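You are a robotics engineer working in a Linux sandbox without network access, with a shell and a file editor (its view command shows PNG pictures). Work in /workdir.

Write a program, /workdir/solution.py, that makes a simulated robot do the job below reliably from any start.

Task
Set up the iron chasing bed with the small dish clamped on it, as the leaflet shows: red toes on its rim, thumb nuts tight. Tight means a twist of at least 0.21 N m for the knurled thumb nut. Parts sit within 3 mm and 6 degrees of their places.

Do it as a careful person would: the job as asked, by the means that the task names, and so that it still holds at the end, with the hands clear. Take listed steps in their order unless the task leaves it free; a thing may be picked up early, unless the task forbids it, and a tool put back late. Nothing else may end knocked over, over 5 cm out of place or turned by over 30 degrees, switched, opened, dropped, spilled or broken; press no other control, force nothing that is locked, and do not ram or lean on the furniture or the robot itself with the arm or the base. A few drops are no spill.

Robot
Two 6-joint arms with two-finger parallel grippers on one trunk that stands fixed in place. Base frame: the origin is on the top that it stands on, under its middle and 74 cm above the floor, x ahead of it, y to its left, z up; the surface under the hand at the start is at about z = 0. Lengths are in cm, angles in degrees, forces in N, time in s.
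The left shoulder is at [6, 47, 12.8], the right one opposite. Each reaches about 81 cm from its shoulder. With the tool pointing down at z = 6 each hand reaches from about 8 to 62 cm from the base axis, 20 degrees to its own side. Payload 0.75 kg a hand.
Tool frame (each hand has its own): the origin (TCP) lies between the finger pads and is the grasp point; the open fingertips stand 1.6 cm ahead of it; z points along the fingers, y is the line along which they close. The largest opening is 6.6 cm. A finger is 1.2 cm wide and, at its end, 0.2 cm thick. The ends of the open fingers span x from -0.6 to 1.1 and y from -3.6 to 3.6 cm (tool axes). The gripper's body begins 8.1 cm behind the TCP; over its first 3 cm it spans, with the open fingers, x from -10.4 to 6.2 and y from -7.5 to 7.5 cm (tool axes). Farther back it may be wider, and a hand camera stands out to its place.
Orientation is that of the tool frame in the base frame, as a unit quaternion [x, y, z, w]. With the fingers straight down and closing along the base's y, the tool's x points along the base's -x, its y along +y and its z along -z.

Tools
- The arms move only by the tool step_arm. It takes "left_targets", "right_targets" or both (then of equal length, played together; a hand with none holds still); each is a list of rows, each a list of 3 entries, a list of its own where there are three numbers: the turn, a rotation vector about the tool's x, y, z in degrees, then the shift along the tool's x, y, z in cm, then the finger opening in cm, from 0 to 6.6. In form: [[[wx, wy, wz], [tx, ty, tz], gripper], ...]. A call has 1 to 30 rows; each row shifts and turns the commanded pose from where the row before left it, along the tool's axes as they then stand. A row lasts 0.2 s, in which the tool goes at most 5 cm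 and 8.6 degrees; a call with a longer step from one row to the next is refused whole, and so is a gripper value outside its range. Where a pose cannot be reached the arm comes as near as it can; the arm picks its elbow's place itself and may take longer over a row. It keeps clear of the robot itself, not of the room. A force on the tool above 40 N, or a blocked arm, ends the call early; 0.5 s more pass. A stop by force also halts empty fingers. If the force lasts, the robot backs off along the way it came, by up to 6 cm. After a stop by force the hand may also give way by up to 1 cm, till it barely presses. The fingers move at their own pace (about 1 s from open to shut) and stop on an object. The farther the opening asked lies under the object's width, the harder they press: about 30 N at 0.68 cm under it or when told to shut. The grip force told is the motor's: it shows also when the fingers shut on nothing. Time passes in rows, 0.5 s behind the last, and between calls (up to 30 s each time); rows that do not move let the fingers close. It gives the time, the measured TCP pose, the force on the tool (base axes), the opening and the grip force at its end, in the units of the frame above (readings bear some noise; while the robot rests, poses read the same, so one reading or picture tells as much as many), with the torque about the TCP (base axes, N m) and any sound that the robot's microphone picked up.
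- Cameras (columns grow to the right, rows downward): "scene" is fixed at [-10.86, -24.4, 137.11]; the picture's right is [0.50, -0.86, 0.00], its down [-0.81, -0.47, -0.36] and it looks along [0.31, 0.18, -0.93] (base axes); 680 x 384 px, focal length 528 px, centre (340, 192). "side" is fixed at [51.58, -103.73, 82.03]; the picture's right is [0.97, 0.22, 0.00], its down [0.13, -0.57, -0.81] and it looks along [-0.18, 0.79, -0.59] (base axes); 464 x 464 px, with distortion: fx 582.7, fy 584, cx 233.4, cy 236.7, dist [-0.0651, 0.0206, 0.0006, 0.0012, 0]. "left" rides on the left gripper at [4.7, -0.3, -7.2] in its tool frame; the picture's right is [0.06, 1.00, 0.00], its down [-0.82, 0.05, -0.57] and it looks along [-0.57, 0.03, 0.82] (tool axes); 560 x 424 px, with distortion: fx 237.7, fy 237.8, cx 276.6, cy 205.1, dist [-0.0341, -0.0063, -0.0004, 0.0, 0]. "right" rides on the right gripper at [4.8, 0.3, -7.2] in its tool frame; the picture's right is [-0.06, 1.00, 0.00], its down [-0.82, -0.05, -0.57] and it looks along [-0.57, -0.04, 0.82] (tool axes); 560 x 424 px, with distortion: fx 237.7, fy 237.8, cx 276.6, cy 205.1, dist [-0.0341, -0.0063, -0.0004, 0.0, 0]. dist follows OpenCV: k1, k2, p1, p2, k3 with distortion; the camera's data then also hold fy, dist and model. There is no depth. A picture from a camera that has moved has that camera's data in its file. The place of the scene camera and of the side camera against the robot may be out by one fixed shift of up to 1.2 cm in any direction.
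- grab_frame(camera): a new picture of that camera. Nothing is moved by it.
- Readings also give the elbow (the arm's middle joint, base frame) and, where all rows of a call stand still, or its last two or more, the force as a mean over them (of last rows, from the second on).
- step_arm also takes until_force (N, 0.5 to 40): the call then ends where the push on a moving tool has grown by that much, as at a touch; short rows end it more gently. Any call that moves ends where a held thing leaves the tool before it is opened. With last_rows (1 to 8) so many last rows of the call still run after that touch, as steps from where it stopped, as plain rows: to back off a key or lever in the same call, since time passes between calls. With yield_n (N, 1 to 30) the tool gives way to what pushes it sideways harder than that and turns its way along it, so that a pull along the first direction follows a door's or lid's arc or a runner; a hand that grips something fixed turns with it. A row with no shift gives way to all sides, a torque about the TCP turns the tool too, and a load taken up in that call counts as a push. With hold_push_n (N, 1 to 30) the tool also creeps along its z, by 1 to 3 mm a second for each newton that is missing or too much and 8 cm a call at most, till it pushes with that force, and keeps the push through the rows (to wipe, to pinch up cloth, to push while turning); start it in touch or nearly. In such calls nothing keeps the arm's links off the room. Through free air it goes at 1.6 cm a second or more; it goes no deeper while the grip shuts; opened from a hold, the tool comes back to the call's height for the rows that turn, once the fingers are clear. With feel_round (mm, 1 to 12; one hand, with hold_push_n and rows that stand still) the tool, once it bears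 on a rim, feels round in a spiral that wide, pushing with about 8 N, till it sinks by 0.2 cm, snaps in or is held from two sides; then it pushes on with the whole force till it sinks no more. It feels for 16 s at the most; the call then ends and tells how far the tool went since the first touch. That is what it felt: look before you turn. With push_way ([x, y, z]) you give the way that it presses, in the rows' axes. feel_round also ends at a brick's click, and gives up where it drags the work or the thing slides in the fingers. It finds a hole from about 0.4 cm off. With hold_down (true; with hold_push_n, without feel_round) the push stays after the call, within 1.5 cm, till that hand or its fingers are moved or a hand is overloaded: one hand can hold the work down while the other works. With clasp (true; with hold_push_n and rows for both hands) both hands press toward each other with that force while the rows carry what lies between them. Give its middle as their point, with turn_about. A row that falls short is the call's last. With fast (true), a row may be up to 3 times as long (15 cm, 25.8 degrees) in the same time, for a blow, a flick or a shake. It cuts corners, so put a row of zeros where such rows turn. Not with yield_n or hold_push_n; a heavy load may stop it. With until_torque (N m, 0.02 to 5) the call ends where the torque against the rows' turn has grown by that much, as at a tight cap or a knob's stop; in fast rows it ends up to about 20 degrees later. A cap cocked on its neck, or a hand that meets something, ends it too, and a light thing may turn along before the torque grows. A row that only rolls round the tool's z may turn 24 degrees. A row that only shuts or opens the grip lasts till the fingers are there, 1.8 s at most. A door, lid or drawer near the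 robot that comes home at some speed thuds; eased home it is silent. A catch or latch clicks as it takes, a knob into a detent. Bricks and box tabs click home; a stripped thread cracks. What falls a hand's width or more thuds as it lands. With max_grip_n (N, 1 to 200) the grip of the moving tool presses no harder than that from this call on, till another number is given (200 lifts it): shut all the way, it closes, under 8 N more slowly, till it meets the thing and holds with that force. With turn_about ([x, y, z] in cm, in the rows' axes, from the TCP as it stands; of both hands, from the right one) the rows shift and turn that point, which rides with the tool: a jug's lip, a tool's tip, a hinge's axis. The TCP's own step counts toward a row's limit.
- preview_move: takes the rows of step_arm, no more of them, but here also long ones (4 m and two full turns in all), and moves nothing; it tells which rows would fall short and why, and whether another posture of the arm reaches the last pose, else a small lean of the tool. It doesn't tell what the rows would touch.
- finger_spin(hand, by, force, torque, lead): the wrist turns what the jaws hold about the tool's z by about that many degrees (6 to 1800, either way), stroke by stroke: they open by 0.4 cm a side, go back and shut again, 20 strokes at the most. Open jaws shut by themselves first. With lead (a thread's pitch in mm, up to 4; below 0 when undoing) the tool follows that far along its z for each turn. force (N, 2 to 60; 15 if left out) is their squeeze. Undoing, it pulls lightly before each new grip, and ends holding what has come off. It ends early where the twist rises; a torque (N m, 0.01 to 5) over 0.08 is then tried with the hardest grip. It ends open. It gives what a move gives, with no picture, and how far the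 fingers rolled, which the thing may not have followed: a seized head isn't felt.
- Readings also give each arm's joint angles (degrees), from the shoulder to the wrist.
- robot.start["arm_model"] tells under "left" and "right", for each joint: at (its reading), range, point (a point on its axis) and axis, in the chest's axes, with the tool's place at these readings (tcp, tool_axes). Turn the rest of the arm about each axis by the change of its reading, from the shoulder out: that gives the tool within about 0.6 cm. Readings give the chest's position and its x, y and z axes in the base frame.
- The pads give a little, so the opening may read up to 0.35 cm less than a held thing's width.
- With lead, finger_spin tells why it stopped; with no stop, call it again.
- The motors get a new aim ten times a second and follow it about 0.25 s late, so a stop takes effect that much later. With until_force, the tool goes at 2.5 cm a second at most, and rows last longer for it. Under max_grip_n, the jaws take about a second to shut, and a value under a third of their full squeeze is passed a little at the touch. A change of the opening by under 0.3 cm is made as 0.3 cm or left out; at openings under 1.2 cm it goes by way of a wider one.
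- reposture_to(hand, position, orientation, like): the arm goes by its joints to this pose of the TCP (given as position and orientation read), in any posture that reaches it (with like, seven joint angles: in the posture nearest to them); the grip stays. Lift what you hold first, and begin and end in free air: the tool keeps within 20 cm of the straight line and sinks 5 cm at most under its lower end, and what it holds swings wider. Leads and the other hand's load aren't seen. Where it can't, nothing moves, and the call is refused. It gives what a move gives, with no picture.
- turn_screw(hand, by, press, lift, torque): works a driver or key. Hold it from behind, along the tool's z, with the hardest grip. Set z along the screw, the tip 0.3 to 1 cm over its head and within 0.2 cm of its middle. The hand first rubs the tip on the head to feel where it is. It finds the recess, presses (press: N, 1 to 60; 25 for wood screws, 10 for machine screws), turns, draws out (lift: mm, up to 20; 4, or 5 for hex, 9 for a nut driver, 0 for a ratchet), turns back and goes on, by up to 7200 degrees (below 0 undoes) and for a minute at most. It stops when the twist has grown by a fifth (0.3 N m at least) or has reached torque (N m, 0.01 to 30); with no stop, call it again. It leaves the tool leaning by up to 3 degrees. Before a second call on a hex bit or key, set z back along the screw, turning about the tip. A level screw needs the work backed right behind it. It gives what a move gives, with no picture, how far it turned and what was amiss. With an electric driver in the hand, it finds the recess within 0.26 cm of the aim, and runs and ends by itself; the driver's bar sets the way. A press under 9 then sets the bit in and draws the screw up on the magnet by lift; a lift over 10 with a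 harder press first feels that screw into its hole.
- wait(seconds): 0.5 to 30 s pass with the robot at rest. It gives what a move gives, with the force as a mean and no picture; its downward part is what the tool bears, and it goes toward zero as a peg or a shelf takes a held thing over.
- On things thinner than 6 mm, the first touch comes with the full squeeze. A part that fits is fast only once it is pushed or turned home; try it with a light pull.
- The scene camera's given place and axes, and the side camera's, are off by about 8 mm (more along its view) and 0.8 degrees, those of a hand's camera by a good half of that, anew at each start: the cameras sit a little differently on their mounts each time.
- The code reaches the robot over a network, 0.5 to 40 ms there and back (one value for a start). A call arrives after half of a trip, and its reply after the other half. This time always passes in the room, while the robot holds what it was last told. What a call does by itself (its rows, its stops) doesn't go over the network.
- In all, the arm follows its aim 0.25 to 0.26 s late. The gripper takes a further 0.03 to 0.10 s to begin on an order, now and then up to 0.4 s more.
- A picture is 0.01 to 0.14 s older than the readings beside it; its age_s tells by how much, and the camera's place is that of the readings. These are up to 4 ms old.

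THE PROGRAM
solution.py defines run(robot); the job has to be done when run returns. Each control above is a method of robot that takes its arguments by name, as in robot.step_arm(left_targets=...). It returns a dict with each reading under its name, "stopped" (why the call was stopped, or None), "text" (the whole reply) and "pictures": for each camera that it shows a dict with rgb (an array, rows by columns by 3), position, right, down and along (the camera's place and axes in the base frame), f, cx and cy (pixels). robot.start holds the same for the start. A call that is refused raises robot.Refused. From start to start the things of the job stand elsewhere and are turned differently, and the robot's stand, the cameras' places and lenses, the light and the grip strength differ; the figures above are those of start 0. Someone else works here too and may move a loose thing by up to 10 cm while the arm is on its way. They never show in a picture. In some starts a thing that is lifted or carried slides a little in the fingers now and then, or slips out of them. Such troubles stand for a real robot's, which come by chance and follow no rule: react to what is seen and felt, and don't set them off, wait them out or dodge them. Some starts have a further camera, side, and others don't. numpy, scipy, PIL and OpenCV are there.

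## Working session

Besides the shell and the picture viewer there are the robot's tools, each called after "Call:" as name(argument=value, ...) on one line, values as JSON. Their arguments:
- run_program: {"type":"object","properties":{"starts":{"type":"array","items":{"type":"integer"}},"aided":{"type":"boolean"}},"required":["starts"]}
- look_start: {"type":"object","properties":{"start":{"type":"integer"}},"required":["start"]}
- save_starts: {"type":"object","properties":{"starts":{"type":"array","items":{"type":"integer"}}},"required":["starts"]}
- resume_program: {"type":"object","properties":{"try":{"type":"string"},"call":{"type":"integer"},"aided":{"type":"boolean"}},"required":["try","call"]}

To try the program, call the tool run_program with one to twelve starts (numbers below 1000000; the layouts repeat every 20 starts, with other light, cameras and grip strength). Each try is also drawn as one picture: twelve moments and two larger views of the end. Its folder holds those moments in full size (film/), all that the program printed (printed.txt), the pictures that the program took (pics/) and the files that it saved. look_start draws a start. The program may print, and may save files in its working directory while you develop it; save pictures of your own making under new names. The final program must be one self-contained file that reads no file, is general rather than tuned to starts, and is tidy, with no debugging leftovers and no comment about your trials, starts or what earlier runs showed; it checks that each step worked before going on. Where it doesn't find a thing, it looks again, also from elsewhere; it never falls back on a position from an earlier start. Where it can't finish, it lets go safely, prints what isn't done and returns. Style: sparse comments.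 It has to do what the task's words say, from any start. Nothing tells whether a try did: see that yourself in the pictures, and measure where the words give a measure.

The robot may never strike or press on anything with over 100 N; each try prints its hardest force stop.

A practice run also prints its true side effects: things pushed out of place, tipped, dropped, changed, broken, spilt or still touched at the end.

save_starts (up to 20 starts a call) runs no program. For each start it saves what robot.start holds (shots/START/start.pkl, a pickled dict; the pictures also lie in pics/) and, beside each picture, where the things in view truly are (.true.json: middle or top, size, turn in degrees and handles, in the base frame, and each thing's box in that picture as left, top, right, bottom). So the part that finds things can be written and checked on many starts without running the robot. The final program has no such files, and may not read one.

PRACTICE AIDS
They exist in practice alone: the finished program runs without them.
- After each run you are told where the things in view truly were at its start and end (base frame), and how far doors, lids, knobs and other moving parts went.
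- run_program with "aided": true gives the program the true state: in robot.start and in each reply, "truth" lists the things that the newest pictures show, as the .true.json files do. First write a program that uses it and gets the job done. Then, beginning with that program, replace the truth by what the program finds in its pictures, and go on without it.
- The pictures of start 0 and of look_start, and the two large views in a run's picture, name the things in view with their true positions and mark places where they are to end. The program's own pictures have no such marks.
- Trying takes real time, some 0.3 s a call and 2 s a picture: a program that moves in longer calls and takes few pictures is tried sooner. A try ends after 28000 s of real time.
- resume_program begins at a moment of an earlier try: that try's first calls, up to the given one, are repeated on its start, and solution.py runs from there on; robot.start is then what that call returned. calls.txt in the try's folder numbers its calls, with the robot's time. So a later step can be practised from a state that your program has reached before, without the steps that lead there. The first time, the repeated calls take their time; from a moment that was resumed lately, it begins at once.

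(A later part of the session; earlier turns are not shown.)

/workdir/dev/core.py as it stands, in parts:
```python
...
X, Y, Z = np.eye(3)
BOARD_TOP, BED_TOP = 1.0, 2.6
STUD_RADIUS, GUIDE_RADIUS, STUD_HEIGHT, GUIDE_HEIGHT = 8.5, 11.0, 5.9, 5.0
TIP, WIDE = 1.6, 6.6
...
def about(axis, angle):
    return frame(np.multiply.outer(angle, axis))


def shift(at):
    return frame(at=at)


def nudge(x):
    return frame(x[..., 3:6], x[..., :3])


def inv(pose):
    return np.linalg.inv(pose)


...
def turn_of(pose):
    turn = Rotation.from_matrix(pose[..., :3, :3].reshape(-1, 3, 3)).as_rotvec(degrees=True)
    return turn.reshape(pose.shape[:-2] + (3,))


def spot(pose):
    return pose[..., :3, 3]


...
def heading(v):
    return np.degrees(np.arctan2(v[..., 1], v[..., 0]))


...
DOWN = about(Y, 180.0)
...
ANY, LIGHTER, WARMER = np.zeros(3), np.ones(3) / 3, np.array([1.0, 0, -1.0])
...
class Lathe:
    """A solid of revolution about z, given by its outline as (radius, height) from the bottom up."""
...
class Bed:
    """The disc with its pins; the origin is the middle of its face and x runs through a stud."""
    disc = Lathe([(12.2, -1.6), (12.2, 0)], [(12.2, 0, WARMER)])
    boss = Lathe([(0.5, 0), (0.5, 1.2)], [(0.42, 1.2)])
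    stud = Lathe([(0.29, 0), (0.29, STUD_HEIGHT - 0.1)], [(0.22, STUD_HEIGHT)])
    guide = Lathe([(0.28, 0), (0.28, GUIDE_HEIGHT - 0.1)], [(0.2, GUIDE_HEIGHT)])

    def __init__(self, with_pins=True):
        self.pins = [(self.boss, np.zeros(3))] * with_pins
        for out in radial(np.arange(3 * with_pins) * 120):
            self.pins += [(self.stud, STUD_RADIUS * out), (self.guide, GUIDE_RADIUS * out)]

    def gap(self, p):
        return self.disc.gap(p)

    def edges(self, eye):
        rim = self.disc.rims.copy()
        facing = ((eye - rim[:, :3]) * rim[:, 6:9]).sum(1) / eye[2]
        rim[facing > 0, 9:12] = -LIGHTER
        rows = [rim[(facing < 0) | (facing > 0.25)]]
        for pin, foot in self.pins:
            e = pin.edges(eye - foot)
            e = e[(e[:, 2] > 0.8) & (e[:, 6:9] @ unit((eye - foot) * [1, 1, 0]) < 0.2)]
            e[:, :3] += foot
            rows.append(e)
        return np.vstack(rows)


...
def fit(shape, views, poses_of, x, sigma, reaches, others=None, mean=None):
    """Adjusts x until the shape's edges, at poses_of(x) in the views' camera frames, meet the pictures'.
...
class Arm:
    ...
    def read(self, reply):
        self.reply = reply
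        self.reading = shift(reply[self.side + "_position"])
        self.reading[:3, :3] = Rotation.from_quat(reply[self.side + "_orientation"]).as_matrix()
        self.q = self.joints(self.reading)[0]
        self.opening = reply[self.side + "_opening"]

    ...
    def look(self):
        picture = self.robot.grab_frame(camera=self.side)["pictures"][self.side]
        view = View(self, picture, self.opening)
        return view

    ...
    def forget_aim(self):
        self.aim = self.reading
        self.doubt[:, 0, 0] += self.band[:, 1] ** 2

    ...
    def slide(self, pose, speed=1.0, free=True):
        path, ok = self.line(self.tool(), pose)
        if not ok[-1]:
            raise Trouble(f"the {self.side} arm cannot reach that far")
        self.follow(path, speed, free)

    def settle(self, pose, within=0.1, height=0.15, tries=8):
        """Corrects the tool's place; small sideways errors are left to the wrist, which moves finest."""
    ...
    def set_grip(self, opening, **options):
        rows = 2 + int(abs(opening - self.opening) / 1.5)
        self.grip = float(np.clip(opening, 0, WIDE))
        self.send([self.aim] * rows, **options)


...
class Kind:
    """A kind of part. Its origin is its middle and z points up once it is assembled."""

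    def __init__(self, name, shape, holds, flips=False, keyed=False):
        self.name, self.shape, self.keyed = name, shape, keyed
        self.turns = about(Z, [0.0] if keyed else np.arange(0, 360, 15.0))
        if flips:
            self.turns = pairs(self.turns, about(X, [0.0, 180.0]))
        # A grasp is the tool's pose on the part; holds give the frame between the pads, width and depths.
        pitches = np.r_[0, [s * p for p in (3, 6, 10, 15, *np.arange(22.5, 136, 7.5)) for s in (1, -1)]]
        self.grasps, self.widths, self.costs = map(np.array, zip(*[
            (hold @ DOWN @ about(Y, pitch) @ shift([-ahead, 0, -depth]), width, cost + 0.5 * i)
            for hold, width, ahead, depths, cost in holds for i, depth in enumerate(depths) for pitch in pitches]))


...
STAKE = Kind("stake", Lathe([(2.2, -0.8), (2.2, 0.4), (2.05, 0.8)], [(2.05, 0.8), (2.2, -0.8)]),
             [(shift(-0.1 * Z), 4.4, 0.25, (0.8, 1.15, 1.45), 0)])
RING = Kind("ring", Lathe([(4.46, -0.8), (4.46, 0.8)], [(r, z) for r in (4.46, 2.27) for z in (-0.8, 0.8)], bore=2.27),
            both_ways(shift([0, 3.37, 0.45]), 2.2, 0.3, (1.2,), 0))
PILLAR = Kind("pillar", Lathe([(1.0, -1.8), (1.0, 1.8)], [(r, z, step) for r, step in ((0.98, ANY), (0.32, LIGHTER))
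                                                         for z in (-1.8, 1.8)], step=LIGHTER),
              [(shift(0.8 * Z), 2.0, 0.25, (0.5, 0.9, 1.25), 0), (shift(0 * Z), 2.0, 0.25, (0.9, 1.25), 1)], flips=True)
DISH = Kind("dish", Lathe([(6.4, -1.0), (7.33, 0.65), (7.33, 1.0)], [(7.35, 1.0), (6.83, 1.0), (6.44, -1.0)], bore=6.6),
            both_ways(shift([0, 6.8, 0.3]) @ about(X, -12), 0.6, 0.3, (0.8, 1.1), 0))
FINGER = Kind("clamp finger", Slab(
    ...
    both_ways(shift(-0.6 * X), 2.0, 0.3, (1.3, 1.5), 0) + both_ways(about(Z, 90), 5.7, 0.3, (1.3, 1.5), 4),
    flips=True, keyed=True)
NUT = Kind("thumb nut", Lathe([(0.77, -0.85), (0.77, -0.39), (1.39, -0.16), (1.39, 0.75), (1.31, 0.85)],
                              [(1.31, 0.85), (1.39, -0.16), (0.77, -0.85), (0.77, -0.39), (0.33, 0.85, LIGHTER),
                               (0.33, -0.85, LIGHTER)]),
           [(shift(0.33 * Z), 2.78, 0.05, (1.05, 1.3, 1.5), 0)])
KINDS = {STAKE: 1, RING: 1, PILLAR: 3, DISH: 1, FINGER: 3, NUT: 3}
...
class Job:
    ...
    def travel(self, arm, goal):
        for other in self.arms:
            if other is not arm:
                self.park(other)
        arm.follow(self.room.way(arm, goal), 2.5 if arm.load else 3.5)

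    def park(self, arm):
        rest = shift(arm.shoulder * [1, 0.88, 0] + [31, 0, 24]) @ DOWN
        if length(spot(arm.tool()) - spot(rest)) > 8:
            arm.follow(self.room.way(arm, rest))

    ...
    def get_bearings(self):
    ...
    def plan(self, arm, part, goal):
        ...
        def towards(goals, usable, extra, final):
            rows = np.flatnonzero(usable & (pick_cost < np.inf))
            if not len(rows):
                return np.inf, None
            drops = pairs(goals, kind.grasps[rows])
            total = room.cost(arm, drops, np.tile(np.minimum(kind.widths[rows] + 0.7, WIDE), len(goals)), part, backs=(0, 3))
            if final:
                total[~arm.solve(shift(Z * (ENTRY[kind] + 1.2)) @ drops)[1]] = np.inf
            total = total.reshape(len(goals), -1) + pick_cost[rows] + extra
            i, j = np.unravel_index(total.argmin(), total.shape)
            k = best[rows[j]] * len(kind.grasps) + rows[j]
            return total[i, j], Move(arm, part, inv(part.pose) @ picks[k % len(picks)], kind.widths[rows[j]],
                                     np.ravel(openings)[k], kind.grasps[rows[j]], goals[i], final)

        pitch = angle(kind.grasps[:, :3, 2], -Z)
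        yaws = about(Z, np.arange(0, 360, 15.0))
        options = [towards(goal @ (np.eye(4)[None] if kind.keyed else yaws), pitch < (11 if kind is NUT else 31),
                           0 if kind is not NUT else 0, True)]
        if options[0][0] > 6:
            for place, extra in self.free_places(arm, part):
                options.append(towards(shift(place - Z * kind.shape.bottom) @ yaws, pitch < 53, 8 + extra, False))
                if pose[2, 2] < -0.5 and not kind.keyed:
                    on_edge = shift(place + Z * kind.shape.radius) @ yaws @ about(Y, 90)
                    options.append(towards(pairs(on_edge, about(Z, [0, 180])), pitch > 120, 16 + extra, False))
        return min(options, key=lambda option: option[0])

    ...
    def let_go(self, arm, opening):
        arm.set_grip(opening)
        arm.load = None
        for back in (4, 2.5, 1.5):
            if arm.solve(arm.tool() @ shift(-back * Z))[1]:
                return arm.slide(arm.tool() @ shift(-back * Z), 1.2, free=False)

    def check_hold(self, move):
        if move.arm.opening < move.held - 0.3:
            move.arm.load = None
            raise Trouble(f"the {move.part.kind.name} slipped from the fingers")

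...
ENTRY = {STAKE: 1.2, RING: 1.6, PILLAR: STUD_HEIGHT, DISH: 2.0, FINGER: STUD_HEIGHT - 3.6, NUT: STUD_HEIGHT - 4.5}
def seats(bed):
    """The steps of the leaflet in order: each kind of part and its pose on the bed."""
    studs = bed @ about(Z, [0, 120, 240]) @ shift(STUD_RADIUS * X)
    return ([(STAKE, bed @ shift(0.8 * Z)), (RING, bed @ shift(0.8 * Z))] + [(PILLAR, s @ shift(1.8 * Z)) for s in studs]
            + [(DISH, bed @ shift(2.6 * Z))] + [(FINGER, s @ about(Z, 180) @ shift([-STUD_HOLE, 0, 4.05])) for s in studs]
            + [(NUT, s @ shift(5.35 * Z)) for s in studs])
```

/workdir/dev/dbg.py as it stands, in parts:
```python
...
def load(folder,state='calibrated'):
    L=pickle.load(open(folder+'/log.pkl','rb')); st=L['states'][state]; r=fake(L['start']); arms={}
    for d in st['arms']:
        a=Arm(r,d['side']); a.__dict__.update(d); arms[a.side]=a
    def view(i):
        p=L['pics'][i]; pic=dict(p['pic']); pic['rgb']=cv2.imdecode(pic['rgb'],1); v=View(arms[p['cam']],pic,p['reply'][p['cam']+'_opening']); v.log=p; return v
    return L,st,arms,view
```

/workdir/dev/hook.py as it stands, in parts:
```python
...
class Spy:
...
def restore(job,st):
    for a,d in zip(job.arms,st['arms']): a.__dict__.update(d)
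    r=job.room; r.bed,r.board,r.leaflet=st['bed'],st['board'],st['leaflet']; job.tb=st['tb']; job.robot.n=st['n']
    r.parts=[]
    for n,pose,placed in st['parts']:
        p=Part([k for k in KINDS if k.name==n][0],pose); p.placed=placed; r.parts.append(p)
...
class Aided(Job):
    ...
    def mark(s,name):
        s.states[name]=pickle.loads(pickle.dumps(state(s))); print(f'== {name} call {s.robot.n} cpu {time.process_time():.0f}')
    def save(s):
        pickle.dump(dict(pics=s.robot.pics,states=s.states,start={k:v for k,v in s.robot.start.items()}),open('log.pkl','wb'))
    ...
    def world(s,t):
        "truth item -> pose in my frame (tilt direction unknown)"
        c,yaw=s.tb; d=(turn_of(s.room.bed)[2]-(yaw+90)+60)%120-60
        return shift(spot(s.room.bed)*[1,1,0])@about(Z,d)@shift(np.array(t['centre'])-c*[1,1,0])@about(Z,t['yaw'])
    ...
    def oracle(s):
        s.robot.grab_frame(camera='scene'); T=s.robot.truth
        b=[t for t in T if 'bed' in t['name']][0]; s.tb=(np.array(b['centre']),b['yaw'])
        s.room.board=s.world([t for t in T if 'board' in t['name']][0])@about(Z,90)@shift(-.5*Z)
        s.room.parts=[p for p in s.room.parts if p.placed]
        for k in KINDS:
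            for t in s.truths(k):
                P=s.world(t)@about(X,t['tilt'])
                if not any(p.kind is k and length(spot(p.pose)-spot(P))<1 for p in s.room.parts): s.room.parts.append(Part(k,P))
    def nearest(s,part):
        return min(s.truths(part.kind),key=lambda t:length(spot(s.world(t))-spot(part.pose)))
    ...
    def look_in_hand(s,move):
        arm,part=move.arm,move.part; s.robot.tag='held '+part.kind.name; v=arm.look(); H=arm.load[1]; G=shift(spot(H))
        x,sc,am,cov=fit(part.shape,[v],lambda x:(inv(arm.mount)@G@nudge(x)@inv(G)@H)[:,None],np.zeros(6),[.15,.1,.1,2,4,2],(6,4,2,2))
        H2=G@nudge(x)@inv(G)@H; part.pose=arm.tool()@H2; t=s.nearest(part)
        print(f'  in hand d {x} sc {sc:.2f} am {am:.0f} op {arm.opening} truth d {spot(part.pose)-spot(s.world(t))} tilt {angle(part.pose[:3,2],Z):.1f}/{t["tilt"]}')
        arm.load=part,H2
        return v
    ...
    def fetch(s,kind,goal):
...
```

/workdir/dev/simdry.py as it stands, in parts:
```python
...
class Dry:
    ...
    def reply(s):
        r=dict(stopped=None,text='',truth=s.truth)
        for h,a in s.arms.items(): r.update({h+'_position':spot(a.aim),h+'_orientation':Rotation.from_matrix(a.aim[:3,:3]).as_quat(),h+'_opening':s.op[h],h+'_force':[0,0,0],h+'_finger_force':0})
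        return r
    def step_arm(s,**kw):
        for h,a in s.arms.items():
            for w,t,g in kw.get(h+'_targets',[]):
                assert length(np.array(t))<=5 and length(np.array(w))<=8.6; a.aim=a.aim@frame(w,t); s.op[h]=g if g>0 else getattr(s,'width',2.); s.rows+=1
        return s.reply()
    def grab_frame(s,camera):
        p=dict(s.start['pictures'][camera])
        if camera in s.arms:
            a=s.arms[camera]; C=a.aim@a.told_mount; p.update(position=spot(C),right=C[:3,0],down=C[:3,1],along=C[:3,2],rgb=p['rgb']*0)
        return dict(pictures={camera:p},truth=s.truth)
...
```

```bash
cd /workdir; python3 - <<'E'
import re
def sub(f,a,b):
    s=open(f).read(); assert a in s,(f,a); open(f,'w').write(s.replace(a,b))
sub('dev/src/a_geo.py','1.0, 2.6','1.0, 2.8')
sub('dev/src/a_geo.py','8.5, 11.0, 5.9, 5.0','8.4, 10.9, 5.72, 4.85')
sub('dev/src/b_shapes.py','Lathe([(12.2, -1.6), (12.2, 0)], [(12.2, 0, WARMER)])','Lathe([(12.2, -1.8), (12.08, 0)], [(12.08, 0, WARMER)])')
sub('dev/src/f_parts.py','def __init__(self, name, shape, holds, flips=False, keyed=False):\n        self.name, self.shape, self.keyed = name, shape, keyed',
 'def __init__(self, name, shape, holds, entry, drop=0.0, flips=False, keyed=False):\n        self.name, self.shape, self.entry, self.drop, self.keyed = name, shape, entry, drop, keyed')
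sub('dev/src/f_parts.py','"""A kind of part. Its origin is its middle and z points up once it is assembled."""','"""A kind of part. Its origin is its middle and z points up once it is assembled.\n\n    It meets what it goes over at entry, and is let go at drop, above its seat.\n    """')
sub('dev/src/f_parts.py','(0.8, 1.15, 1.45), 0)])','(0.8, 1.15, 1.45), 0)], entry=1.2)')
sub('dev/src/f_parts.py','2.2, 0.3, (1.2,), 0))','2.2, 0.3, (1.2,), 0), entry=1.6, drop=0.9)')
sub('dev/src/f_parts.py','(0.9, 1.25), 1)], flips=True)','(0.9, 1.25), 1)],\n              entry=STUD_HEIGHT, flips=True)')
sub('dev/src/f_parts.py','(0.8, 1.1), 0))','(0.8, 1.1), 0), entry=2.0)')
sub('dev/src/f_parts.py','    flips=True, keyed=True)','    entry=STUD_HEIGHT - 3.6, flips=True, keyed=True)')
sub('dev/src/f_parts.py','(1.05, 1.3, 1.5), 0)])','(1.05, 1.3, 1.5), 0)], entry=STUD_HEIGHT - 4.5)')
s=open('dev/src/h_job.py').read()
s=re.sub(r'# How far above its seat.*?\n\n\n','',s,flags=re.S)
s=s.replace("shift(Z * (ENTRY[kind] + 1.2)) @ drops","shift(Z * (kind.entry - kind.drop + 1.2)) @ drops")
s=s.replace("""towards(goal @ (np.eye(4)[None] if kind.keyed else yaws), pitch < (11 if kind is NUT else 31),
                           0 if kind is not NUT else 0, True)]""","""towards(shift(kind.drop * Z) @ goal @ (np.eye(4)[None] if kind.keyed else yaws),
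                           pitch < (11 if kind is NUT else 31), 0, True)]""")
open('dev/src/h_job.py','w').write(s)
sub('dev/hook.py',"s.robot.grab_frame(camera='scene'); T=s.robot.truth","s.robot.grab_frame(camera='scene'); T=s.robot.truth=s.robot.truth+[t for t in s.robot.start['truth'] if 'board' in t['name']]")
E
cat > dev/run3.py <<'E'

def local(s,v,m):
    x,sh,am,cov=fit(Bed(),[v],lambda x:(inv(v.pose)@s.room.bed@nudge(x))[:,None],np.zeros(6),[.1]*3+[.2]*3,(4,3,2,2),[(p.shape,p.pose) for p in s.room.parts if p.placed or p is m.part])
    d=spot(s.room.bed@nudge(x)@inv(s.room.bed)@m.goal)-spot(m.goal); print(f'  bed sh {sh:.2f} am {am:.0f} d',d); return shift(d)@m.goal
def seat(s,m,goal):
    arm=m.arm; kind=m.part.kind; E=kind.entry-kind.drop
    s.travel(arm,shift((E+1.2)*Z)@m.goal@inv(arm.load[1])); s.check_hold(m); v=s.look_in_hand(m)
    tool=local(s,v,m)@inv(arm.load[1])
    def err(): return spot(arm.tool())-spot(tool)
    arm.slide(shift((E+.35)*Z)@tool,.6); arm.settle(shift((E+.35)*Z)@tool,.06,.15); print('  above',err())
    if kind is NUT:
        arm.slide(shift((E-.4)*Z)@tool,.25,free=False); print('  on stud',err(),arm.reply[arm.side+'_force']); s.mark('nut on')
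        for i in range(6):
            r=s.robot.finger_spin(hand=arm.side,by=720,force=15,torque=0.3,lead=1.0); arm.read(r); arm.forget_aim(); arm.grip=arm.opening
            print('  spin',err(),turn_of(inv(tool)@arm.tool()),arm.opening,{k:v for k,v in r.items() if not k.startswith(('left','right','chest','truth','text','pictures'))})
            s.robot.tag='spun'; arm.look(); t=s.nearest(m.part); print('  truth',spot(s.world(t))-spot(goal),t['tilt'],t['yaw'])
            if 'twist' in r['text'] or r['stopped']: break
    else:
        arm.slide(shift(max(E-.8,-.3)*Z)@tool,.25,free=False); print('  in',err())
        if E>1: arm.slide(shift(.3*Z)@tool,.5,free=False); print('  near',err())
        arm.slide(shift((-.3 if not kind.drop else 0)*Z)@tool,.3,free=False); print('  down',err(),arm.reply[arm.side+'_force'])
    m.part.pose=goal; m.part.placed=True; s.let_go(arm,min(m.width+1,WIDE)); s.robot.tag='placed'; arm.look(); t=s.nearest(m.part); print('  placed',spot(s.world(t))-spot(goal),t['tilt'],t['yaw'])
@guarded
def run(s):
    s.get_bearings(); s.mark('calibrated'); s.park(s.right); s.park(s.left); s.oracle(); s.mark('oracle')
    for i,(kind,goal) in enumerate(seats(s.room.bed)):
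        m=s.fetch(kind,goal); seat(s,m,goal); s.mark(f'{i} {kind.name}')
    s.park(m.arm)
E
dev/mk.sh; cat dev/core.py dev/hook.py dev/run3.py > solution.py; python3 dev/simdry.py 4 | tail -22
```

```text
[ 78.  21.  80. -40.  58. -50.] [26.53 -2.03 20.94]
[  38.   57.   18.   31.   92. -143.] [45.52 -2.87 20.46]
[  43.   52.   38.   31.   77. -147.] [42.01  0.22 15.24]
[ 85.  55.  22. -31.  90. 145.] [21.66  9.73 20.1 ]
[ 80.  51.  40. -31.  76. 148.] [26.14  8.42 14.89]
0.4787330627441406 383 46
stake [34.8 -9.   1.8] right cost 1.9 final True open 6.0 tilt 15->15 to [36.   7.5  3.4] q [ 52.  34.  88.   3.  43. -10.] [61. 62. 34.  0. 69. -1.] 0.5s
ring [ 45.1 -12.8   1.8] right cost 3.2 final True open 3.8000000000000003 tilt 6->6 to [36.   7.5  4.3] q [45. 55. 48. -0. 83. -0.] [  62.   66.   22.   -5.   88. -120.] 0.4s
pillar [19.5  4.3  1.8] left cost 0.0 final True open 3.6 tilt 0->0 to [44.39  7.79  4.4 ] q [-72.  37.  81.  -0.  62.   3.] [-45.  56.  42.   0.  82. -32.] 1.2s
pillar [21.  23.5  2.8] left cost 0.0 final True open 3.6 tilt 0->0 to [31.55 14.62  4.4 ] q [-57.   9. 120.  -0.  51.   3.] [-52.  29.  88.  -0.  63.   6.] 1.3s
pillar [20.1 41.8  2.8] left cost 0.1 final True open 3.6 tilt 0->0 to [32.06  0.08  4.4 ] q [-20. -16. 143.  -0.  53.  -5.] [-61.  53.  48.  -0.  79.  42.] 0.9s
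dish [41.7 37.5  2. ] left cost 1.0 final True open 2.2 tilt 12->12 to [36.   7.5  5.2] q [-32.  19. 111.  16.  49.   3.] [-66.  39.  72.  13.  68.   3.] 0.8s
clamp finger [ 46.  -22.3   1.5] right cost 9.7 final False open 3.6 tilt 0->0 to [15.   -3.5   0.45] q [31. 42. 72. -0. 65. 13.] [78. 39. 81. -0. 61.  3.] 1.7s
clamp finger [15.   -3.5   0.45] left cost 1.3 final True open 3.6 tilt 0->0 to [44.94  7.81  6.65] q [-80.  49.  62.  -0.  69.  25.] [-45.  56.  37.  -0.  87. 133.] 0.1s
clamp finger [ 35.1 -25.    1.5] right cost 9.5 final False open 3.6 tilt 0->0 to [15.   -3.5   0.45] q [ 37.  23. 103.  -0.  53.  26.] [78. 37. 84. -0. 59.  3.] 2.0s
clamp finger [15.   -3.5   0.45] left cost 1.6 final True open 3.6 tilt 0->0 to [31.26 15.09  6.65] q [ -80.   50.   60.    0.   70. -155.] [-52.  25.  89.  -0.  66.   6.] 0.1s
clamp finger [ 39.2 -29.3   1.5] right cost 0.5 final True open 3.6 tilt 0->0 to [31.8  -0.4   6.65] q [ 28.  25. 101.  -0.  54.  11.] [61. 50. 49.  0. 81. -1.] 0.1s
thumb nut [ 26.  -12.3   1.9] right cost 8.4 final False open 4.38 tilt 0->0 to [16.5  -3.5   0.85] q [60. 29. 94.  0. 57.  0.] [76. 38. 82. -0. 60.  1.] 1.4s
thumb nut [16.5  -3.5   0.85] left cost 0.0 final True open 4.38 tilt 0->0 to [44.39  7.79  7.95] q [-78.  50.  60.  -0.  70.  -3.] [-46.  55.  38.   0.  88.  -3.] 0.6s
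thumb nut [ 17.1 -20.7   0.9] right cost 27.9 final False open 4.38 tilt 45->45 to [13.5  -5.    1.39] q [ 74.  42.  89.  -9.  93. -10.] [  65.   53.   66.   33.   93. -138.] 0.1s
NO PLAN thumb nut [13.5  -5.    1.39]
thumb nut [ 27.1 -30.7   1.9] right cost 0.0 final True open 4.38 tilt 0->0 to [32.06  0.08  7.95] q [ 38.   8. 123.   0.  49.  -7.] [61. 52. 43.  0. 85. -1.] 0.6s
```

Call:
run_program(starts=[1,0], aided=true)

```text
start 1: the program ran to its end; ended at 790 s after 355 calls; force stops 0; side effects: none; picture: runs/008_start1/film.png
truly, at the start (base frame, cm): iron chasing bed middle [31.0, 2.5, 4.7], turned -90.0 degrees; round steel stake middle [27.3, -34.1, 1.8], turned -51.0 degrees; wooden backing ring middle [42.6, -18.4, 1.8], turned 83.0 degrees; small scribed dish middle [41.2, 33.4, 2.0], turned 83.0 degrees; clamp pillar middle [10.9, 17.3, 1.8], turned -95.0 degrees; red-toed clamp finger middle [28.5, -15.5, 1.5], turned -180.0 degrees; clamp pillar middle [25.6, 29.7, 2.8], turned -80.0 degrees; red-toed clamp finger middle [30.8, -23.1, 1.5], turned 58.0 degrees; clamp pillar middle [13.9, 30.6, 1.8], turned 78.0 degrees; red-toed clamp finger middle [38.1, -34.5, 1.5], turned 115.0 degrees; knurled thumb nut middle [12.0, -32.3, 0.9], turned 59.0 degrees; knurled thumb nut middle [13.7, -5.9, 0.9], turned -29.0 degrees; knurled thumb nut middle [13.4, -17.7, 0.9], turned 40.0 degrees; beige felt board middle [31.0, 2.5, 0.5], turned -90.0 degrees; leaflet middle [58.5, 2.5, 13.3], turned -90.0 degrees
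truly, at the end (base frame, cm): iron chasing bed middle [31.0, 2.5, 4.7], turned -90.0 degrees; round steel stake middle [30.9, 2.4, 3.6], turned -21.0 degrees; wooden backing ring middle [30.9, 2.4, 3.6], turned 117.0 degrees; small scribed dish middle [31.2, 2.6, 5.4], turned 34.0 degrees; clamp pillar middle [26.8, 9.8, 4.6], turned -84.0 degrees; red-toed clamp finger middle [39.9, 2.5, 6.9], turned 1.0 degrees; clamp pillar middle [39.4, 2.6, 4.6], turned -53.0 degrees; red-toed clamp finger middle [26.5, 10.3, 6.9], turned 120.0 degrees; clamp pillar middle [26.7, -4.8, 4.6], turned -173.0 degrees; red-toed clamp finger middle [26.4, -5.3, 6.9], turned -120.0 degrees; knurled thumb nut middle [26.8, -4.8, 8.8], turned -137.0 degrees; knurled thumb nut middle [39.4, 2.5, 8.8], turned 160.0 degrees; knurled thumb nut middle [26.6, 0.8, 5.8], turned -59.0 degrees
3  0.03 -0.05] sc 0.61 am 52 truth d [ 0.11  0.06 -0.04]
  gripped thumb nut op 2.69 F 32.9 err [ 0.04 -0.04  0.06] [-0.04 -0.02 -0.04]
  in hand d [-0.08 -0.    0.02 -0.41  1.19  0.08] sc 0.73 am 38 op 2.67 truth d [0.04 0.02 0.11] tilt 1.4/2
  bed sh 0.68 am 36 d [0.   0.   0.02]
  above [ 0.   -0.04  1.62]
  on stud [-0.11  0.22  1.24] [2.4, 7.3, 1.4]
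== nut on call 309 cpu 16
   # 310 finger_spin the grip shut on nothing ['fingers rolled: 150.0', 'strokes: 2', 'stopped: the grip shut on nothing']
  spin [-0.26 -0.42  1.08] [ -0.83  -0.15 174.09] 0.0 {'stopped': 'the grip shut on nothing', 'clock': 658.8, 'fingers rolled': 150.0, 'strokes': 2}
  truth [-0.34 -8.97 -2.35] 50 -59.0
  placed [-0.34 -8.97 -2.35] 50 -59.0
== 10 thumb nut call 313 cpu 17
  seen thumb nut by right at [ 11.16 -32.77   0.83] d [ 0.09  0.05 -0.07] tilt 0.6/0 sc 0.71
  plan right cost 10.0 final False open 4.38 tilt 15->15 to [12.   -5.    0.85] q [ 64.   2. 135.   3.  60.  10.] [75. 42. 76. 12. 75. 43.] 0.6s
  pregrasp d [ 0.01  0.03 -0.02] sc 0.74 am 42 truth d [ 0.1   0.08 -0.09]
  gripped thumb nut op 2.69 F 33.1 err [-0.05  0.04 -0.07] [0.11 0.12 0.07]
  in hand d [-0.05 -0.01 -0.02  0.79  0.17  0.21] sc 0.83 am 40 op 2.69 truth d [ 0.14  0.01 -0.02] tilt 1.6/1
  seen thumb nut by left at [11.95 -4.96  0.89] d [ 0.05 -0.03 -0.01] tilt 0.6/0 sc 0.68
  plan left cost 0.0 final True open 4.38 tilt 1->0 to [26.3  -5.53  8.15] q [-84.  52.  56.   5.  73. -27.] [-70.  60.  27.   5.  94.   6.] 0.4s
  pregrasp d [ 0.06 -0.06 -0.09] sc 0.70 am 52 truth d [ 0.1  -0.09 -0.11]
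  gripped thumb nut op 2.7 F 32.7 err [0.08 0.05 0.12] [-0.07  0.36 -0.04]
  in hand d [-0.01 -0.    0.04  0.44  0.14 -0.  ] sc 0.73 am 40 op 2.7 truth d [ 0.    0.01 -0.03] tilt 0.8/1
  bed sh 0.61 am 30 d [ 0.03 -0.07  0.06]
  above [ 0.05 -0.02  1.71]
  on stud [-0.04 -0.08  0.98] [4.4, -10.0, 4.0]
== nut on call 349 cpu 18
   # 350 finger_spin the force on the tool changed by as much as was asked; the commanded pose is now the measured one ['stopped: the force on the tool changed by as much as was asked; the commanded pose is now the measured one', 'fingers rolled: 175.0', 'strokes: 3']
  spin [-0.13  0.2   4.23] [  0.48   0.1  145.61] 6.43 {'stopped': 'the force on the tool changed by as much as was asked; the commanded pose is now the measured one', 'clock': 779.3, 'fingers rolled': 175.0, 'strokes': 3}
  truth [-0.   -0.03  0.65] 0 -137.0
  placed [-0.   -0.03  0.65] 0 -137.0
== 11 thumb nut call 353 cpu 18

start 0: the program ran to its end; ended at 236 s after 115 calls; force stops 0; side effects: none; picture: runs/008_start0/film.png
truly, at the start (base frame, cm): iron chasing bed middle [36.0, 2.5, 4.7], turned -90.0 degrees; round steel stake middle [36.2, -28.8, 1.8], turned -45.0 degrees; wooden backing ring middle [44.5, -18.0, 1.8], turned -90.0 degrees; small scribed dish middle [40.9, 30.8, 2.0], turned -119.0 degrees; clamp pillar middle [18.1, 16.9, 1.8], turned -146.0 degrees; red-toed clamp finger middle [47.6, -29.9, 1.5], turned 161.0 degrees; clamp pillar middle [17.4, -3.4, 0.9], turned 91.0 degrees; red-toed clamp finger middle [43.5, -35.3, 1.5], turned 160.0 degrees; clamp pillar middle [24.3, 31.1, 2.8], turned 25.0 degrees; red-toed clamp finger middle [33.3, -21.3, 1.5], turned 165.0 degrees; knurled thumb nut middle [25.6, -19.1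, 1.9], turned 165.0 degrees; knurled thumb nut middle [19.6, -33.5, 0.9], turned 129.0 degrees; knurled thumb nut middle [26.4, -24.4, 1.9], turned 82.0 degrees; beige felt board middle [36.0, 2.5, 0.5], turned -90.0 degrees; leaflet middle [62.8, 4.0, 13.3], turned -91.0 degrees
truly, at the end (base frame, cm): 
  0.28 -0.01  0.    0.21 -0.34  0.03 -0.02  0.13 -0.11 -0.43] [36.    2.79  2.8 ] 0.63
== calibrated call 44 cpu 5
== oracle call 47 cpu 5
  seen stake by right at [ 36.52 -28.46   1.87] d [-0.02  0.04  0.07] tilt 1.5/0 sc 0.66
  plan right cost 1.0 final True open 6.0 tilt 2->3 to [36.    2.79  3.6 ] q [ 31.  21. 105.   0.  52.   3.] [59. 63. 30. -1. 85.  1.] 0.6s
  pregrasp d [ 0.01  0.03 -0.02] sc 0.56 am 56 truth d [-0.01  0.08  0.05]
  gripped stake op 4.29 F 29.9 err [-0.03  0.01  0.01] [0.1  0.17 0.02]
  in hand d [-0.06 -0.    0.07  0.46 -1.34 -0.02] sc 0.54 am 47 op 4.29 truth d [ 0.03  0.04 -0.  ] tilt 1.1/1
  bed sh 0.56 am 50 d [0.03 0.02 0.02]
  above [-0.01 -0.    1.43]
  in [0.07 0.04 0.36]
  near [0.04 0.05 0.17]
  down [ 0.07  0.05 -0.01] [7.1, 10.4, 9.1]
  placed [-0.   0.1  0. ] 0 -14.0
== 0 stake call 67 cpu 6
  seen ring by right at [ 44.74 -17.59   1.91] d [0.02 0.03 0.11] tilt 0.8/0 sc 0.61
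  plan right cost 1.5 final True open 3.8000000000000003 tilt 1->0 to [36.    2.79  4.5 ] q [41. 43. 69. -0. 68.  3.] [ 62.  64.  25.  -1.  91. -11.] 0.4s
  pregrasp d [-0.03  0.05 -0.04] sc 0.61 am 118 truth d [-0.01  0.07  0.07]
  gripped ring op 2.05 F 29.8 err [0.03 0.   0.11] [ 0.33 -0.03 -0.5 ]
  in hand d [-0.03 -0.04  0.18  0.81 -1.44  0.01] sc 0.42 am 89 op 2.05 truth d [ 0.15  0.05 -0.09] tilt 1.7/0
  bed sh 0.57 am 43 d [-0.01  0.01  0.02]
  above [0.02 0.05 1.19]
  in [ 0.1  -0.06 -0.28]
  down [ 0.09 -0.07  0.21] [-3.0, -7.9, -3.4]
  placed [-0.1 -0.1  0. ] 0 -54.0
== 1 ring call 96 cpu 7
  seen pillar by left at [17.41 -3.27  0.91] d [-0.05  0.04  0.01] tilt 89.8/90 sc 0.71
  plan left cost 27.4 final False open 3.6 tilt 38->53 to [16.5  4.   1.8] q [-63.  62.  45. -36.  89. 118.] [-93.  27. 119.  97.  35.  42.] 0.4s
  pregrasp d [-0.11  0.01  0.02] sc 0.70 am 52 truth d [-0.16  0.05  0.03]
  gripped pillar op 1.79 F 30.0 err [-0.08 -0.03 -0.07] [-0.   -0.35 -0.67]
  in hand d [ 0.04 -0.01  0.01  0.16  0.18  0.2 ] sc 0.65 am 34 op 1.79 truth d [ 0.15 -0.02  0.04] tilt 0.8/179
  TROUBLE no free way for the left arm
  TROUBLE no free way for the left arm
  TROUBLE no free way for the left arm
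  TROUBLE no free way for the left arm
Traceback (most recent call last):
  File "solution.py", line 1043, in run
    try: f(job)
         ~^^^^^
  File "solution.py", line 1073, in run
    m=s.fetch(kind,goal); seat(s,m,goal); s.mark(f'{i} {kind.name}')
  File "solution.py", line 1039, in fetch
    raise RuntimeError('fetch')
RuntimeError: fetch
```

```bash
cd /workdir; cut -c1-260 runs/008_start1/printed.txt | grep -v "pregrasp\|seen\|gripped"
```

```text
calibrated left 0.6 [ 0.73  0.66 -0.21 -5.1  -0.07  0.85  0.1   0.09 -0.06 -0.57 -0.74 -0.05 -0.01  0.16  0.24 -0.34] [30.61  1.68  2.8 ] -0.89
calibrated right 0.59 [-0.59 -0.29  0.29 -1.15 -1.49 -2.81 -1.5  -0.28  0.03  0.03 -0.06 -0.04 -0.06  0.15 -0.09 -0.29] [30.61  1.68  2.8 ] -0.89
== calibrated call 45 cpu 5
== oracle call 48 cpu 5
  plan right cost 0.8 final True open 6.0 tilt 1->0 to [30.61  1.68  3.6 ] q [ 30.   7. 126.   2.  50.   1.] [63. 59. 39.  1. 84.  6.] 0.6s
  in hand d [-0.09 -0.    0.05  0.79 -0.75  0.  ] sc 0.59 am 47 op 4.32 truth d [0.08 0.05 0.07] tilt 1.5/1
  bed sh 0.63 am 49 d [0.05 0.04 0.02]
  above [0.01 0.02 1.55]
  in [ 0.02 -0.01  0.16]
  near [ 0.02 -0.    0.17]
  down [ 0.02 -0.02 -0.  ] [-5.9, -10.4, -2.1]
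  placed [0. 0. 0.] 0 -21.0
== 0 stake call 68 cpu 6
  plan right cost 1.4 final True open 3.8000000000000003 tilt 1->0 to [30.61  1.68  4.5 ] q [42. 40. 75.  1. 66.  5.] [66. 57. 40.  1. 85. -6.] 0.4s
  in hand d [ 0.11  0.03  0.01  1.69  0.14 -0.  ] sc 0.59 am 92 op 2.18 truth d [0.08 0.06 0.07] tilt 2.2/1
  bed sh 0.62 am 42 d [ 0.03  0.03 -0.  ]
  above [-0.01 -0.06  1.15]
  in [ 0.08  0.04 -0.2 ]
  down [-0.04 -0.05  0.02] [1.8, 4.2, -0.7]
  placed [-0.1 -0.1  0. ] 0 117.0
== 1 ring call 93 cpu 7
  plan left cost 0.1 final True open 3.6 tilt 1->0 to [39.01  1.55  4.6 ] q [-44.   7. 123.   6.  51.  -4.] [-55.  61.  34.   5.  87. -39.] 1.3s
  in hand d [ 0.05 -0.01  0.    0.13 -0.69  0.  ] sc 0.60 am 32 op 1.9 truth d [-0.05  0.04  0.23] tilt 0.7/1
  bed sh 0.61 am 48 d [0.1  0.05 0.01]
  above [-0.02 -0.03  6.03]
  in [-0.03 -0.05  4.82]
  near [-0.09  0.06  0.63]
  down [-0.09  0.04  0.2 ] [-5.6, 8.0, -2.5]
  placed [0. 0. 0.] 0 -53.0
== 2 pillar call 118 cpu 9
  plan left cost 0.0 final True open 3.6 tilt 0->0 to [26.52  9.02  4.6 ] q [-82.  15. 115.   5.  51.   5.] [-63.  32.  83.   5.  66.  -2.] 1.3s
  in hand d [ 0.14 -0.    0.01  0.04 -0.44  0.  ] sc 0.63 am 34 op 1.89 truth d [-0.05  0.02  0.01] tilt 0.3/1
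  bed sh 0.62 am 74 d [ 0.02  0.05 -0.  ]
  above [-0.02  0.05  6.05]
  in [-0.1   0.05  4.71]
  near [-0.06  0.05  0.23]
  down [-0.05  0.01  0.04] [-2.5, 2.9, 2.1]
  placed [0.   0.03 0.  ] 0 -84.0
== 3 pillar call 139 cpu 10
  plan left cost 0.8 final True open 3.6 tilt 9->10 to [26.3  -5.53  4.6 ] q [-66.   1. 132.   5.  57.  -0.] [-66.  59.  37.  -6.  84. -94.] 0.7s
  in hand d [ 0.05 -0.01  0.04 -0.25 -0.31 -0.04] sc 0.47 am 31 op 1.89 truth d [-0.04  0.04  0.13] tilt 0.8/1
  bed sh 0.65 am 94 d [-0.02 -0.02 -0.03]
  above [-0.04 -0.02  6.08]
  in [0.01 0.04 4.61]
  near [0.06 0.11 0.24]
  down [0.04 0.08 0.15] [-0.8, 1.5, 2.6]
  placed [-0.1  -0.02  0.  ] 0 -173.0
== 4 pillar call 163 cpu 11
  plan left cost 0.7 final True open 2.2 tilt 13->12 to [30.61  1.68  5.4 ] q [ -6.  23. 105. -10.  54.   1.] [-50.  45.  62.  -7.  74.  -1.] 0.8s
  in hand d [ 0.03  0.09 -0.04 -0.46 -1.86  0.09] sc 0.40 am 51 op 0.42 truth d [-0.04 -0.1   0.5 ] tilt 2.2/6
  bed sh 0.37 am 48 d [0.08 0.04 0.02]
  above [ 0.04 -0.04  2.41]
  in [ 0.05 -0.    1.18]
  near [ 0.11 -0.09  0.52]
  down [ 0.09  0.03 -0.07] [-0.9, 0.3, 0.3]
  placed [0.2 0.1 0. ] 0 34.0
== 5 dish call 184 cpu 13
  plan right cost 2.7 final True open 3.6 tilt 14->15 to [39.56  1.54  6.85] q [47. 32. 91. 15. 66. 43.] [  59.   63.   26.  -12.   85. -117.] 0.1s
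  in hand d [ 0.02  0.02 -0.05  0.4   1.48  0.46] sc 0.55 am 60 op 1.9 truth d [-0.08  0.04  0.1 ] tilt 1.3/2
  bed sh 0.60 am 33 d [ 0.1  -0.03 -0.04]
  above [0.11 0.09 3.28]
  in [ 0.04 -0.02  2.11]
  near [-0.11  0.04  0.19]
  down [-0.02  0.07  0.12] [7.8, 15.0, 6.0]
  placed [ 0.05 -0.    0.05] 0 1.0
== 6 clamp finger call 215 cpu 13
  plan right cost 4.2 final True open 3.6 tilt 22->23 to [26.26  9.5   6.85] q [ 39.  13. 122.  17.  28. -28.] [ 64.  60.  33.  20.  77. -56.] 0.1s
  in hand d [ 0.05 -0.    0.03  0.52 -0.77  0.21] sc 0.68 am 63 op 1.94 truth d [-0.02  0.17  0.06] tilt 0.6/1
  bed sh 0.63 am 38 d [-0.01  0.05  0.07]
  above [ 0.03 -0.04  2.51]
  in [-0.03  0.07  1.16]
  near [-0.01  0.05  0.49]
  down [0.03 0.13 0.06] [0.9, 1.9, -0.9]
  placed [-0.02  0.05  0.05] 0 120.0
== 7 clamp finger call 246 cpu 14
  plan right cost 0.9 final True open 3.6 tilt 2->3 to [26.02 -6.    6.85] q [ 20.  21. 106.   4.  54.  86.] [63. 38. 69.  1. 78.  6.] 0.1s
  in hand d [-0.01 -0.01  0.02  0.1   1.13  0.14] sc 0.74 am 59 op 1.9 truth d [ 0.07  0.14 -0.09] tilt 1.7/2
  bed sh 0.62 am 33 d [-0.   -0.02  0.04]
  above [0.03 0.05 2.51]
  in [0.03 0.02 1.46]
  near [0.02 0.05 0.42]
  down [ 0.02  0.05 -0.01] [0.3, 0.5, -0.3]
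  placed [-0.13 -0.05  0.05] 0 -120.0
== 8 clamp finger call 267 cpu 15
  plan left cost 0.2 final True open 4.38 tilt 1->0 to [39.01  1.55  8.15] q [-83.  55.  51.   4.  75. -56.] [-55.  60.  28.   5.  93.   6.] 0.5s
  in hand d [-0.01  0.01  0.06 -1.08 -0.38 -0.  ] sc 0.71 am 41 op 2.69 truth d [0.05 0.   0.07] tilt 1.2/1
  bed sh 0.56 am 24 d [0.12 0.01 0.03]
  above [-0.   -0.02  1.54]
  on stud [ 0.05 -0.17  1.14] [3.8, -5.4, 4.8]
== nut on call 286 cpu 15
   # 287 finger_spin the arm has no room for the strokes ['fingers rolled: 143.0', 'strokes: 5', 'stopped: the arm has no room for the strokes']
  spin [-0.17  0.16  0.87] [ -0.56   0.03 160.4 ] 2.53 {'stopped': 'the arm has no room for the strokes', 'clock': 594.1, 'fingers rolled': 143.0, 'strokes': 5}
  truth [0.   0.   0.65] 0 160.0
  placed [0.   0.   0.65] 0 160.0
== 9 thumb nut call 291 cpu 16
  plan right cost 0.6 final True open 4.38 tilt 11->10 to [26.52  9.02  8.15] q [ 80.  11. 123. -11.  41.  45.] [69. 62. 24.  2. 86. -3.] 0.5s
  in hand d [-0.08 -0.    0.02 -0.41  1.19  0.08] sc 0.73 am 38 op 2.67 truth d [0.04 0.02 0.11] tilt 1.4/2
  bed sh 0.68 am 36 d [0.   0.   0.02]
  above [ 0.   -0.04  1.62]
  on stud [-0.11  0.22  1.24] [2.4, 7.3, 1.4]
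== nut on call 309 cpu 16
   # 310 finger_spin the grip shut on nothing ['fingers rolled: 150.0', 'strokes: 2', 'stopped: the grip shut on nothing']
  spin [-0.26 -0.42  1.08] [ -0.83  -0.15 174.09] 0.0 {'stopped': 'the grip shut on nothing', 'clock': 658.8, 'fingers rolled': 150.0, 'strokes': 2}
  truth [-0.34 -8.97 -2.35] 50 -59.0
  placed [-0.34 -8.97 -2.35] 50 -59.0
== 10 thumb nut call 313 cpu 17
  plan right cost 10.0 final False open 4.38 tilt 15->15 to [12.   -5.    0.85] q [ 64.   2. 135.   3.  60.  10.] [75. 42. 76. 12. 75. 43.] 0.6s
  in hand d [-0.05 -0.01 -0.02  0.79  0.17  0.21] sc 0.83 am 40 op 2.69 truth d [ 0.14  0.01 -0.02] tilt 1.6/1
  plan left cost 0.0 final True open 4.38 tilt 1->0 to [26.3  -5.53  8.15] q [-84.  52.  56.   5.  73. -27.] [-70.  60.  27.   5.  94.   6.] 0.4s
  in hand d [-0.01 -0.    0.04  0.44  0.14 -0.  ] sc 0.73 am 40 op 2.7 truth d [ 0.    0.01 -0.03] tilt 0.8/1
  bed sh 0.61 am 30 d [ 0.03 -0.07  0.06]
  above [ 0.05 -0.02  1.71]
  on stud [-0.04 -0.08  0.98] [4.4, -10.0, 4.0]
== nut on call 349 cpu 18
   # 350 finger_spin the force on the tool changed by as much as was asked; the commanded pose is now the measured one ['stopped: the force on the tool changed by as much as was asked; the commanded pose is now the measured one', 'fingers rolled: 175.0', 'stro
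  spin [-0.13  0.2   4.23] [  0.48   0.1  145.61] 6.43 {'stopped': 'the force on the tool changed by as much as was asked; the commanded pose is now the measured one', 'clock': 779.3, 'fingers rolled': 175.0, 'strokes': 3}
  truth [-0.   -0.03  0.65] 0 -137.0
  placed [-0.   -0.03  0.65] 0 -137.0
== 11 thumb nut call 353 cpu 18
```

View /workdir/runs/008_start1/film.png

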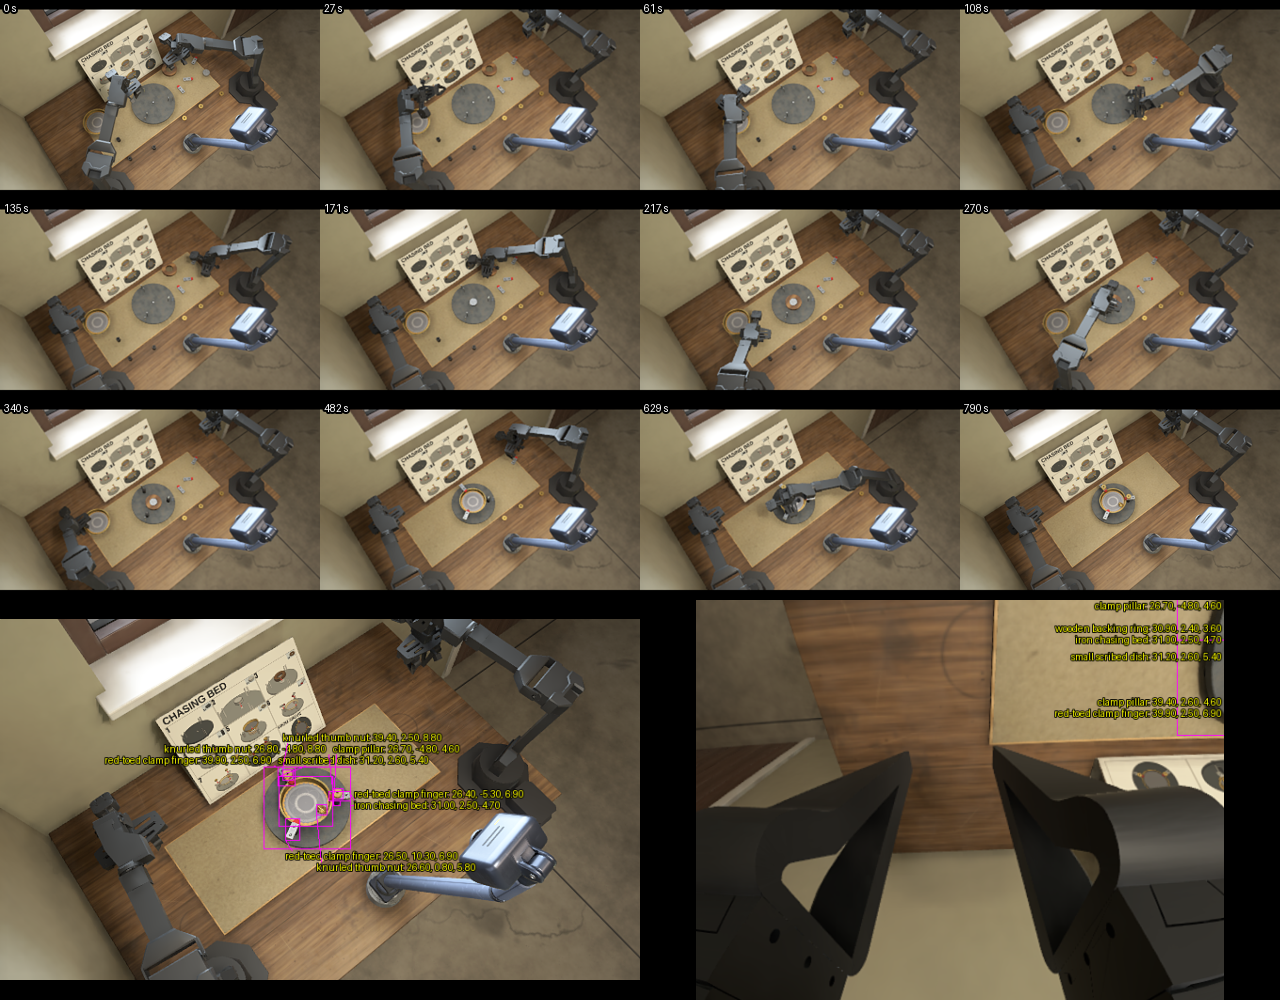

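```bash
cd /workdir; sed -n '264,269p;284,290p' runs/008_start1/calls.txt | cut -c1-200
cat >> dev/hook.py <<'E'
def resumed(folder,name):
    def deco(f):
        def run(robot):
            L=pickle.load(open(f'/workdir/runs/{folder}/log.pkl','rb')); spy=Spy(robot); spy.start=L['start']; job=Aided(spy); restore(job,L['states'][name])
            try: f(job)
            except Exception: traceback.print_exc(file=sys.stdout)
            job.save()
        return run
    return deco
E
python3 - <<'E'
s=open('/workdir/dev/run3.py').read()
s=s[:s.index('def seat(')]+'''
def roll(s,arm,by,step=24,rest=0,**opt):
    n=int(np.ceil(abs(by)/step)); rows=[[[0,0,by/n],[0,0,0],arm.grip]]*n+[[[0,0,0],[0,0,0],arm.grip]]*rest
    r=s.robot.step_arm(**{arm.side+'_targets':rows},**opt); arm.read(r); arm.aim=arm.aim@about(Z,by)
    if r['stopped']: arm.forget_aim()
    return r
@resumed('008_start1','8 clamp finger')
def run(s):
    s.robot.grab_frame(camera='scene')
    kind,goal=seats(s.room.bed)[9]; m=s.fetch(kind,goal); arm=m.arm; E=kind.entry
    s.travel(arm,shift((E+1.2)*Z)@m.goal@inv(arm.load[1])); s.check_hold(m); v=s.look_in_hand(m)
    g=local(s,v,m); tool=g@inv(arm.load[1])
    def err(): return spot(arm.tool())-spot(tool)
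    def show(w): print(f'  {w} err {err()} q6 {arm.q[5]:.1f} lag {turn_of(inv(arm.reading)@arm.aim)[2]:.2f} op {arm.opening} F {arm.reply[arm.side+"_force"]} M {arm.reply[arm.side+"_moment"]}')
    def truth():
        s.robot.tag='spun'; arm.look(); m.part.pose=goal; t=s.nearest(m.part); print('  truth',spot(s.world(t))-spot(goal),t['tilt'],t['yaw'],t['foot_top_z'])
    arm.slide(shift((E+.35)*Z)@tool,.6); arm.settle(shift((E+.35)*Z)@tool,.06,.15); show('above')
    for h in(.9,.6,.3,0): arm.slide(shift(h*Z)@tool,.25,free=False); show(h)
    truth(); s.mark('nut on')
    roll(s,arm,120,12,3); show('first'); truth()
    arm.set_grip(3.8); arm.load=None; 
    q=arm.q.copy(); T=shift(spot(g))@about(Z,heading(arm.tool()[:3,1])-90)@DOWN@shift([0,0,-1.45]); tool=T
    arm.slide(T,.5); arm.settle(T,.06,.12); show('regrip'); s.mark('regrip')
    for i in range(12):
        roll(s,arm,-140-arm.q[5]); show('back'); arm.set_grip(0); show('shut')
        for j in range(4):
            r=roll(s,arm,70,12,3,until_torque=.2); show('turn')
            if r['stopped']: break
        truth()
        if r['stopped']: break
        arm.set_grip(3.8)
    s.mark('stall')
    for j in range(8): roll(s,arm,1,12,3); show('more')
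    truth(); arm.set_grip(3.8); show('open'); truth()
'''
open('/workdir/dev/run4.py','w').write(s)
E
cat dev/core.py dev/hook.py dev/run4.py > solution.py
```

```text
264 515.6 s step_arm
265 516.7 s step_arm
266 518.8 s step_arm
267 518.8 s grab_frame
268 522.8 s step_arm
269 527.8 s step_arm
284 558.3 s step_arm
285 559.6 s step_arm
286 561.7 s step_arm
287 594.1 s finger_spin
288 594.2 s grab_frame
289 595.3 s step_arm
290 597.4 s step_arm
```

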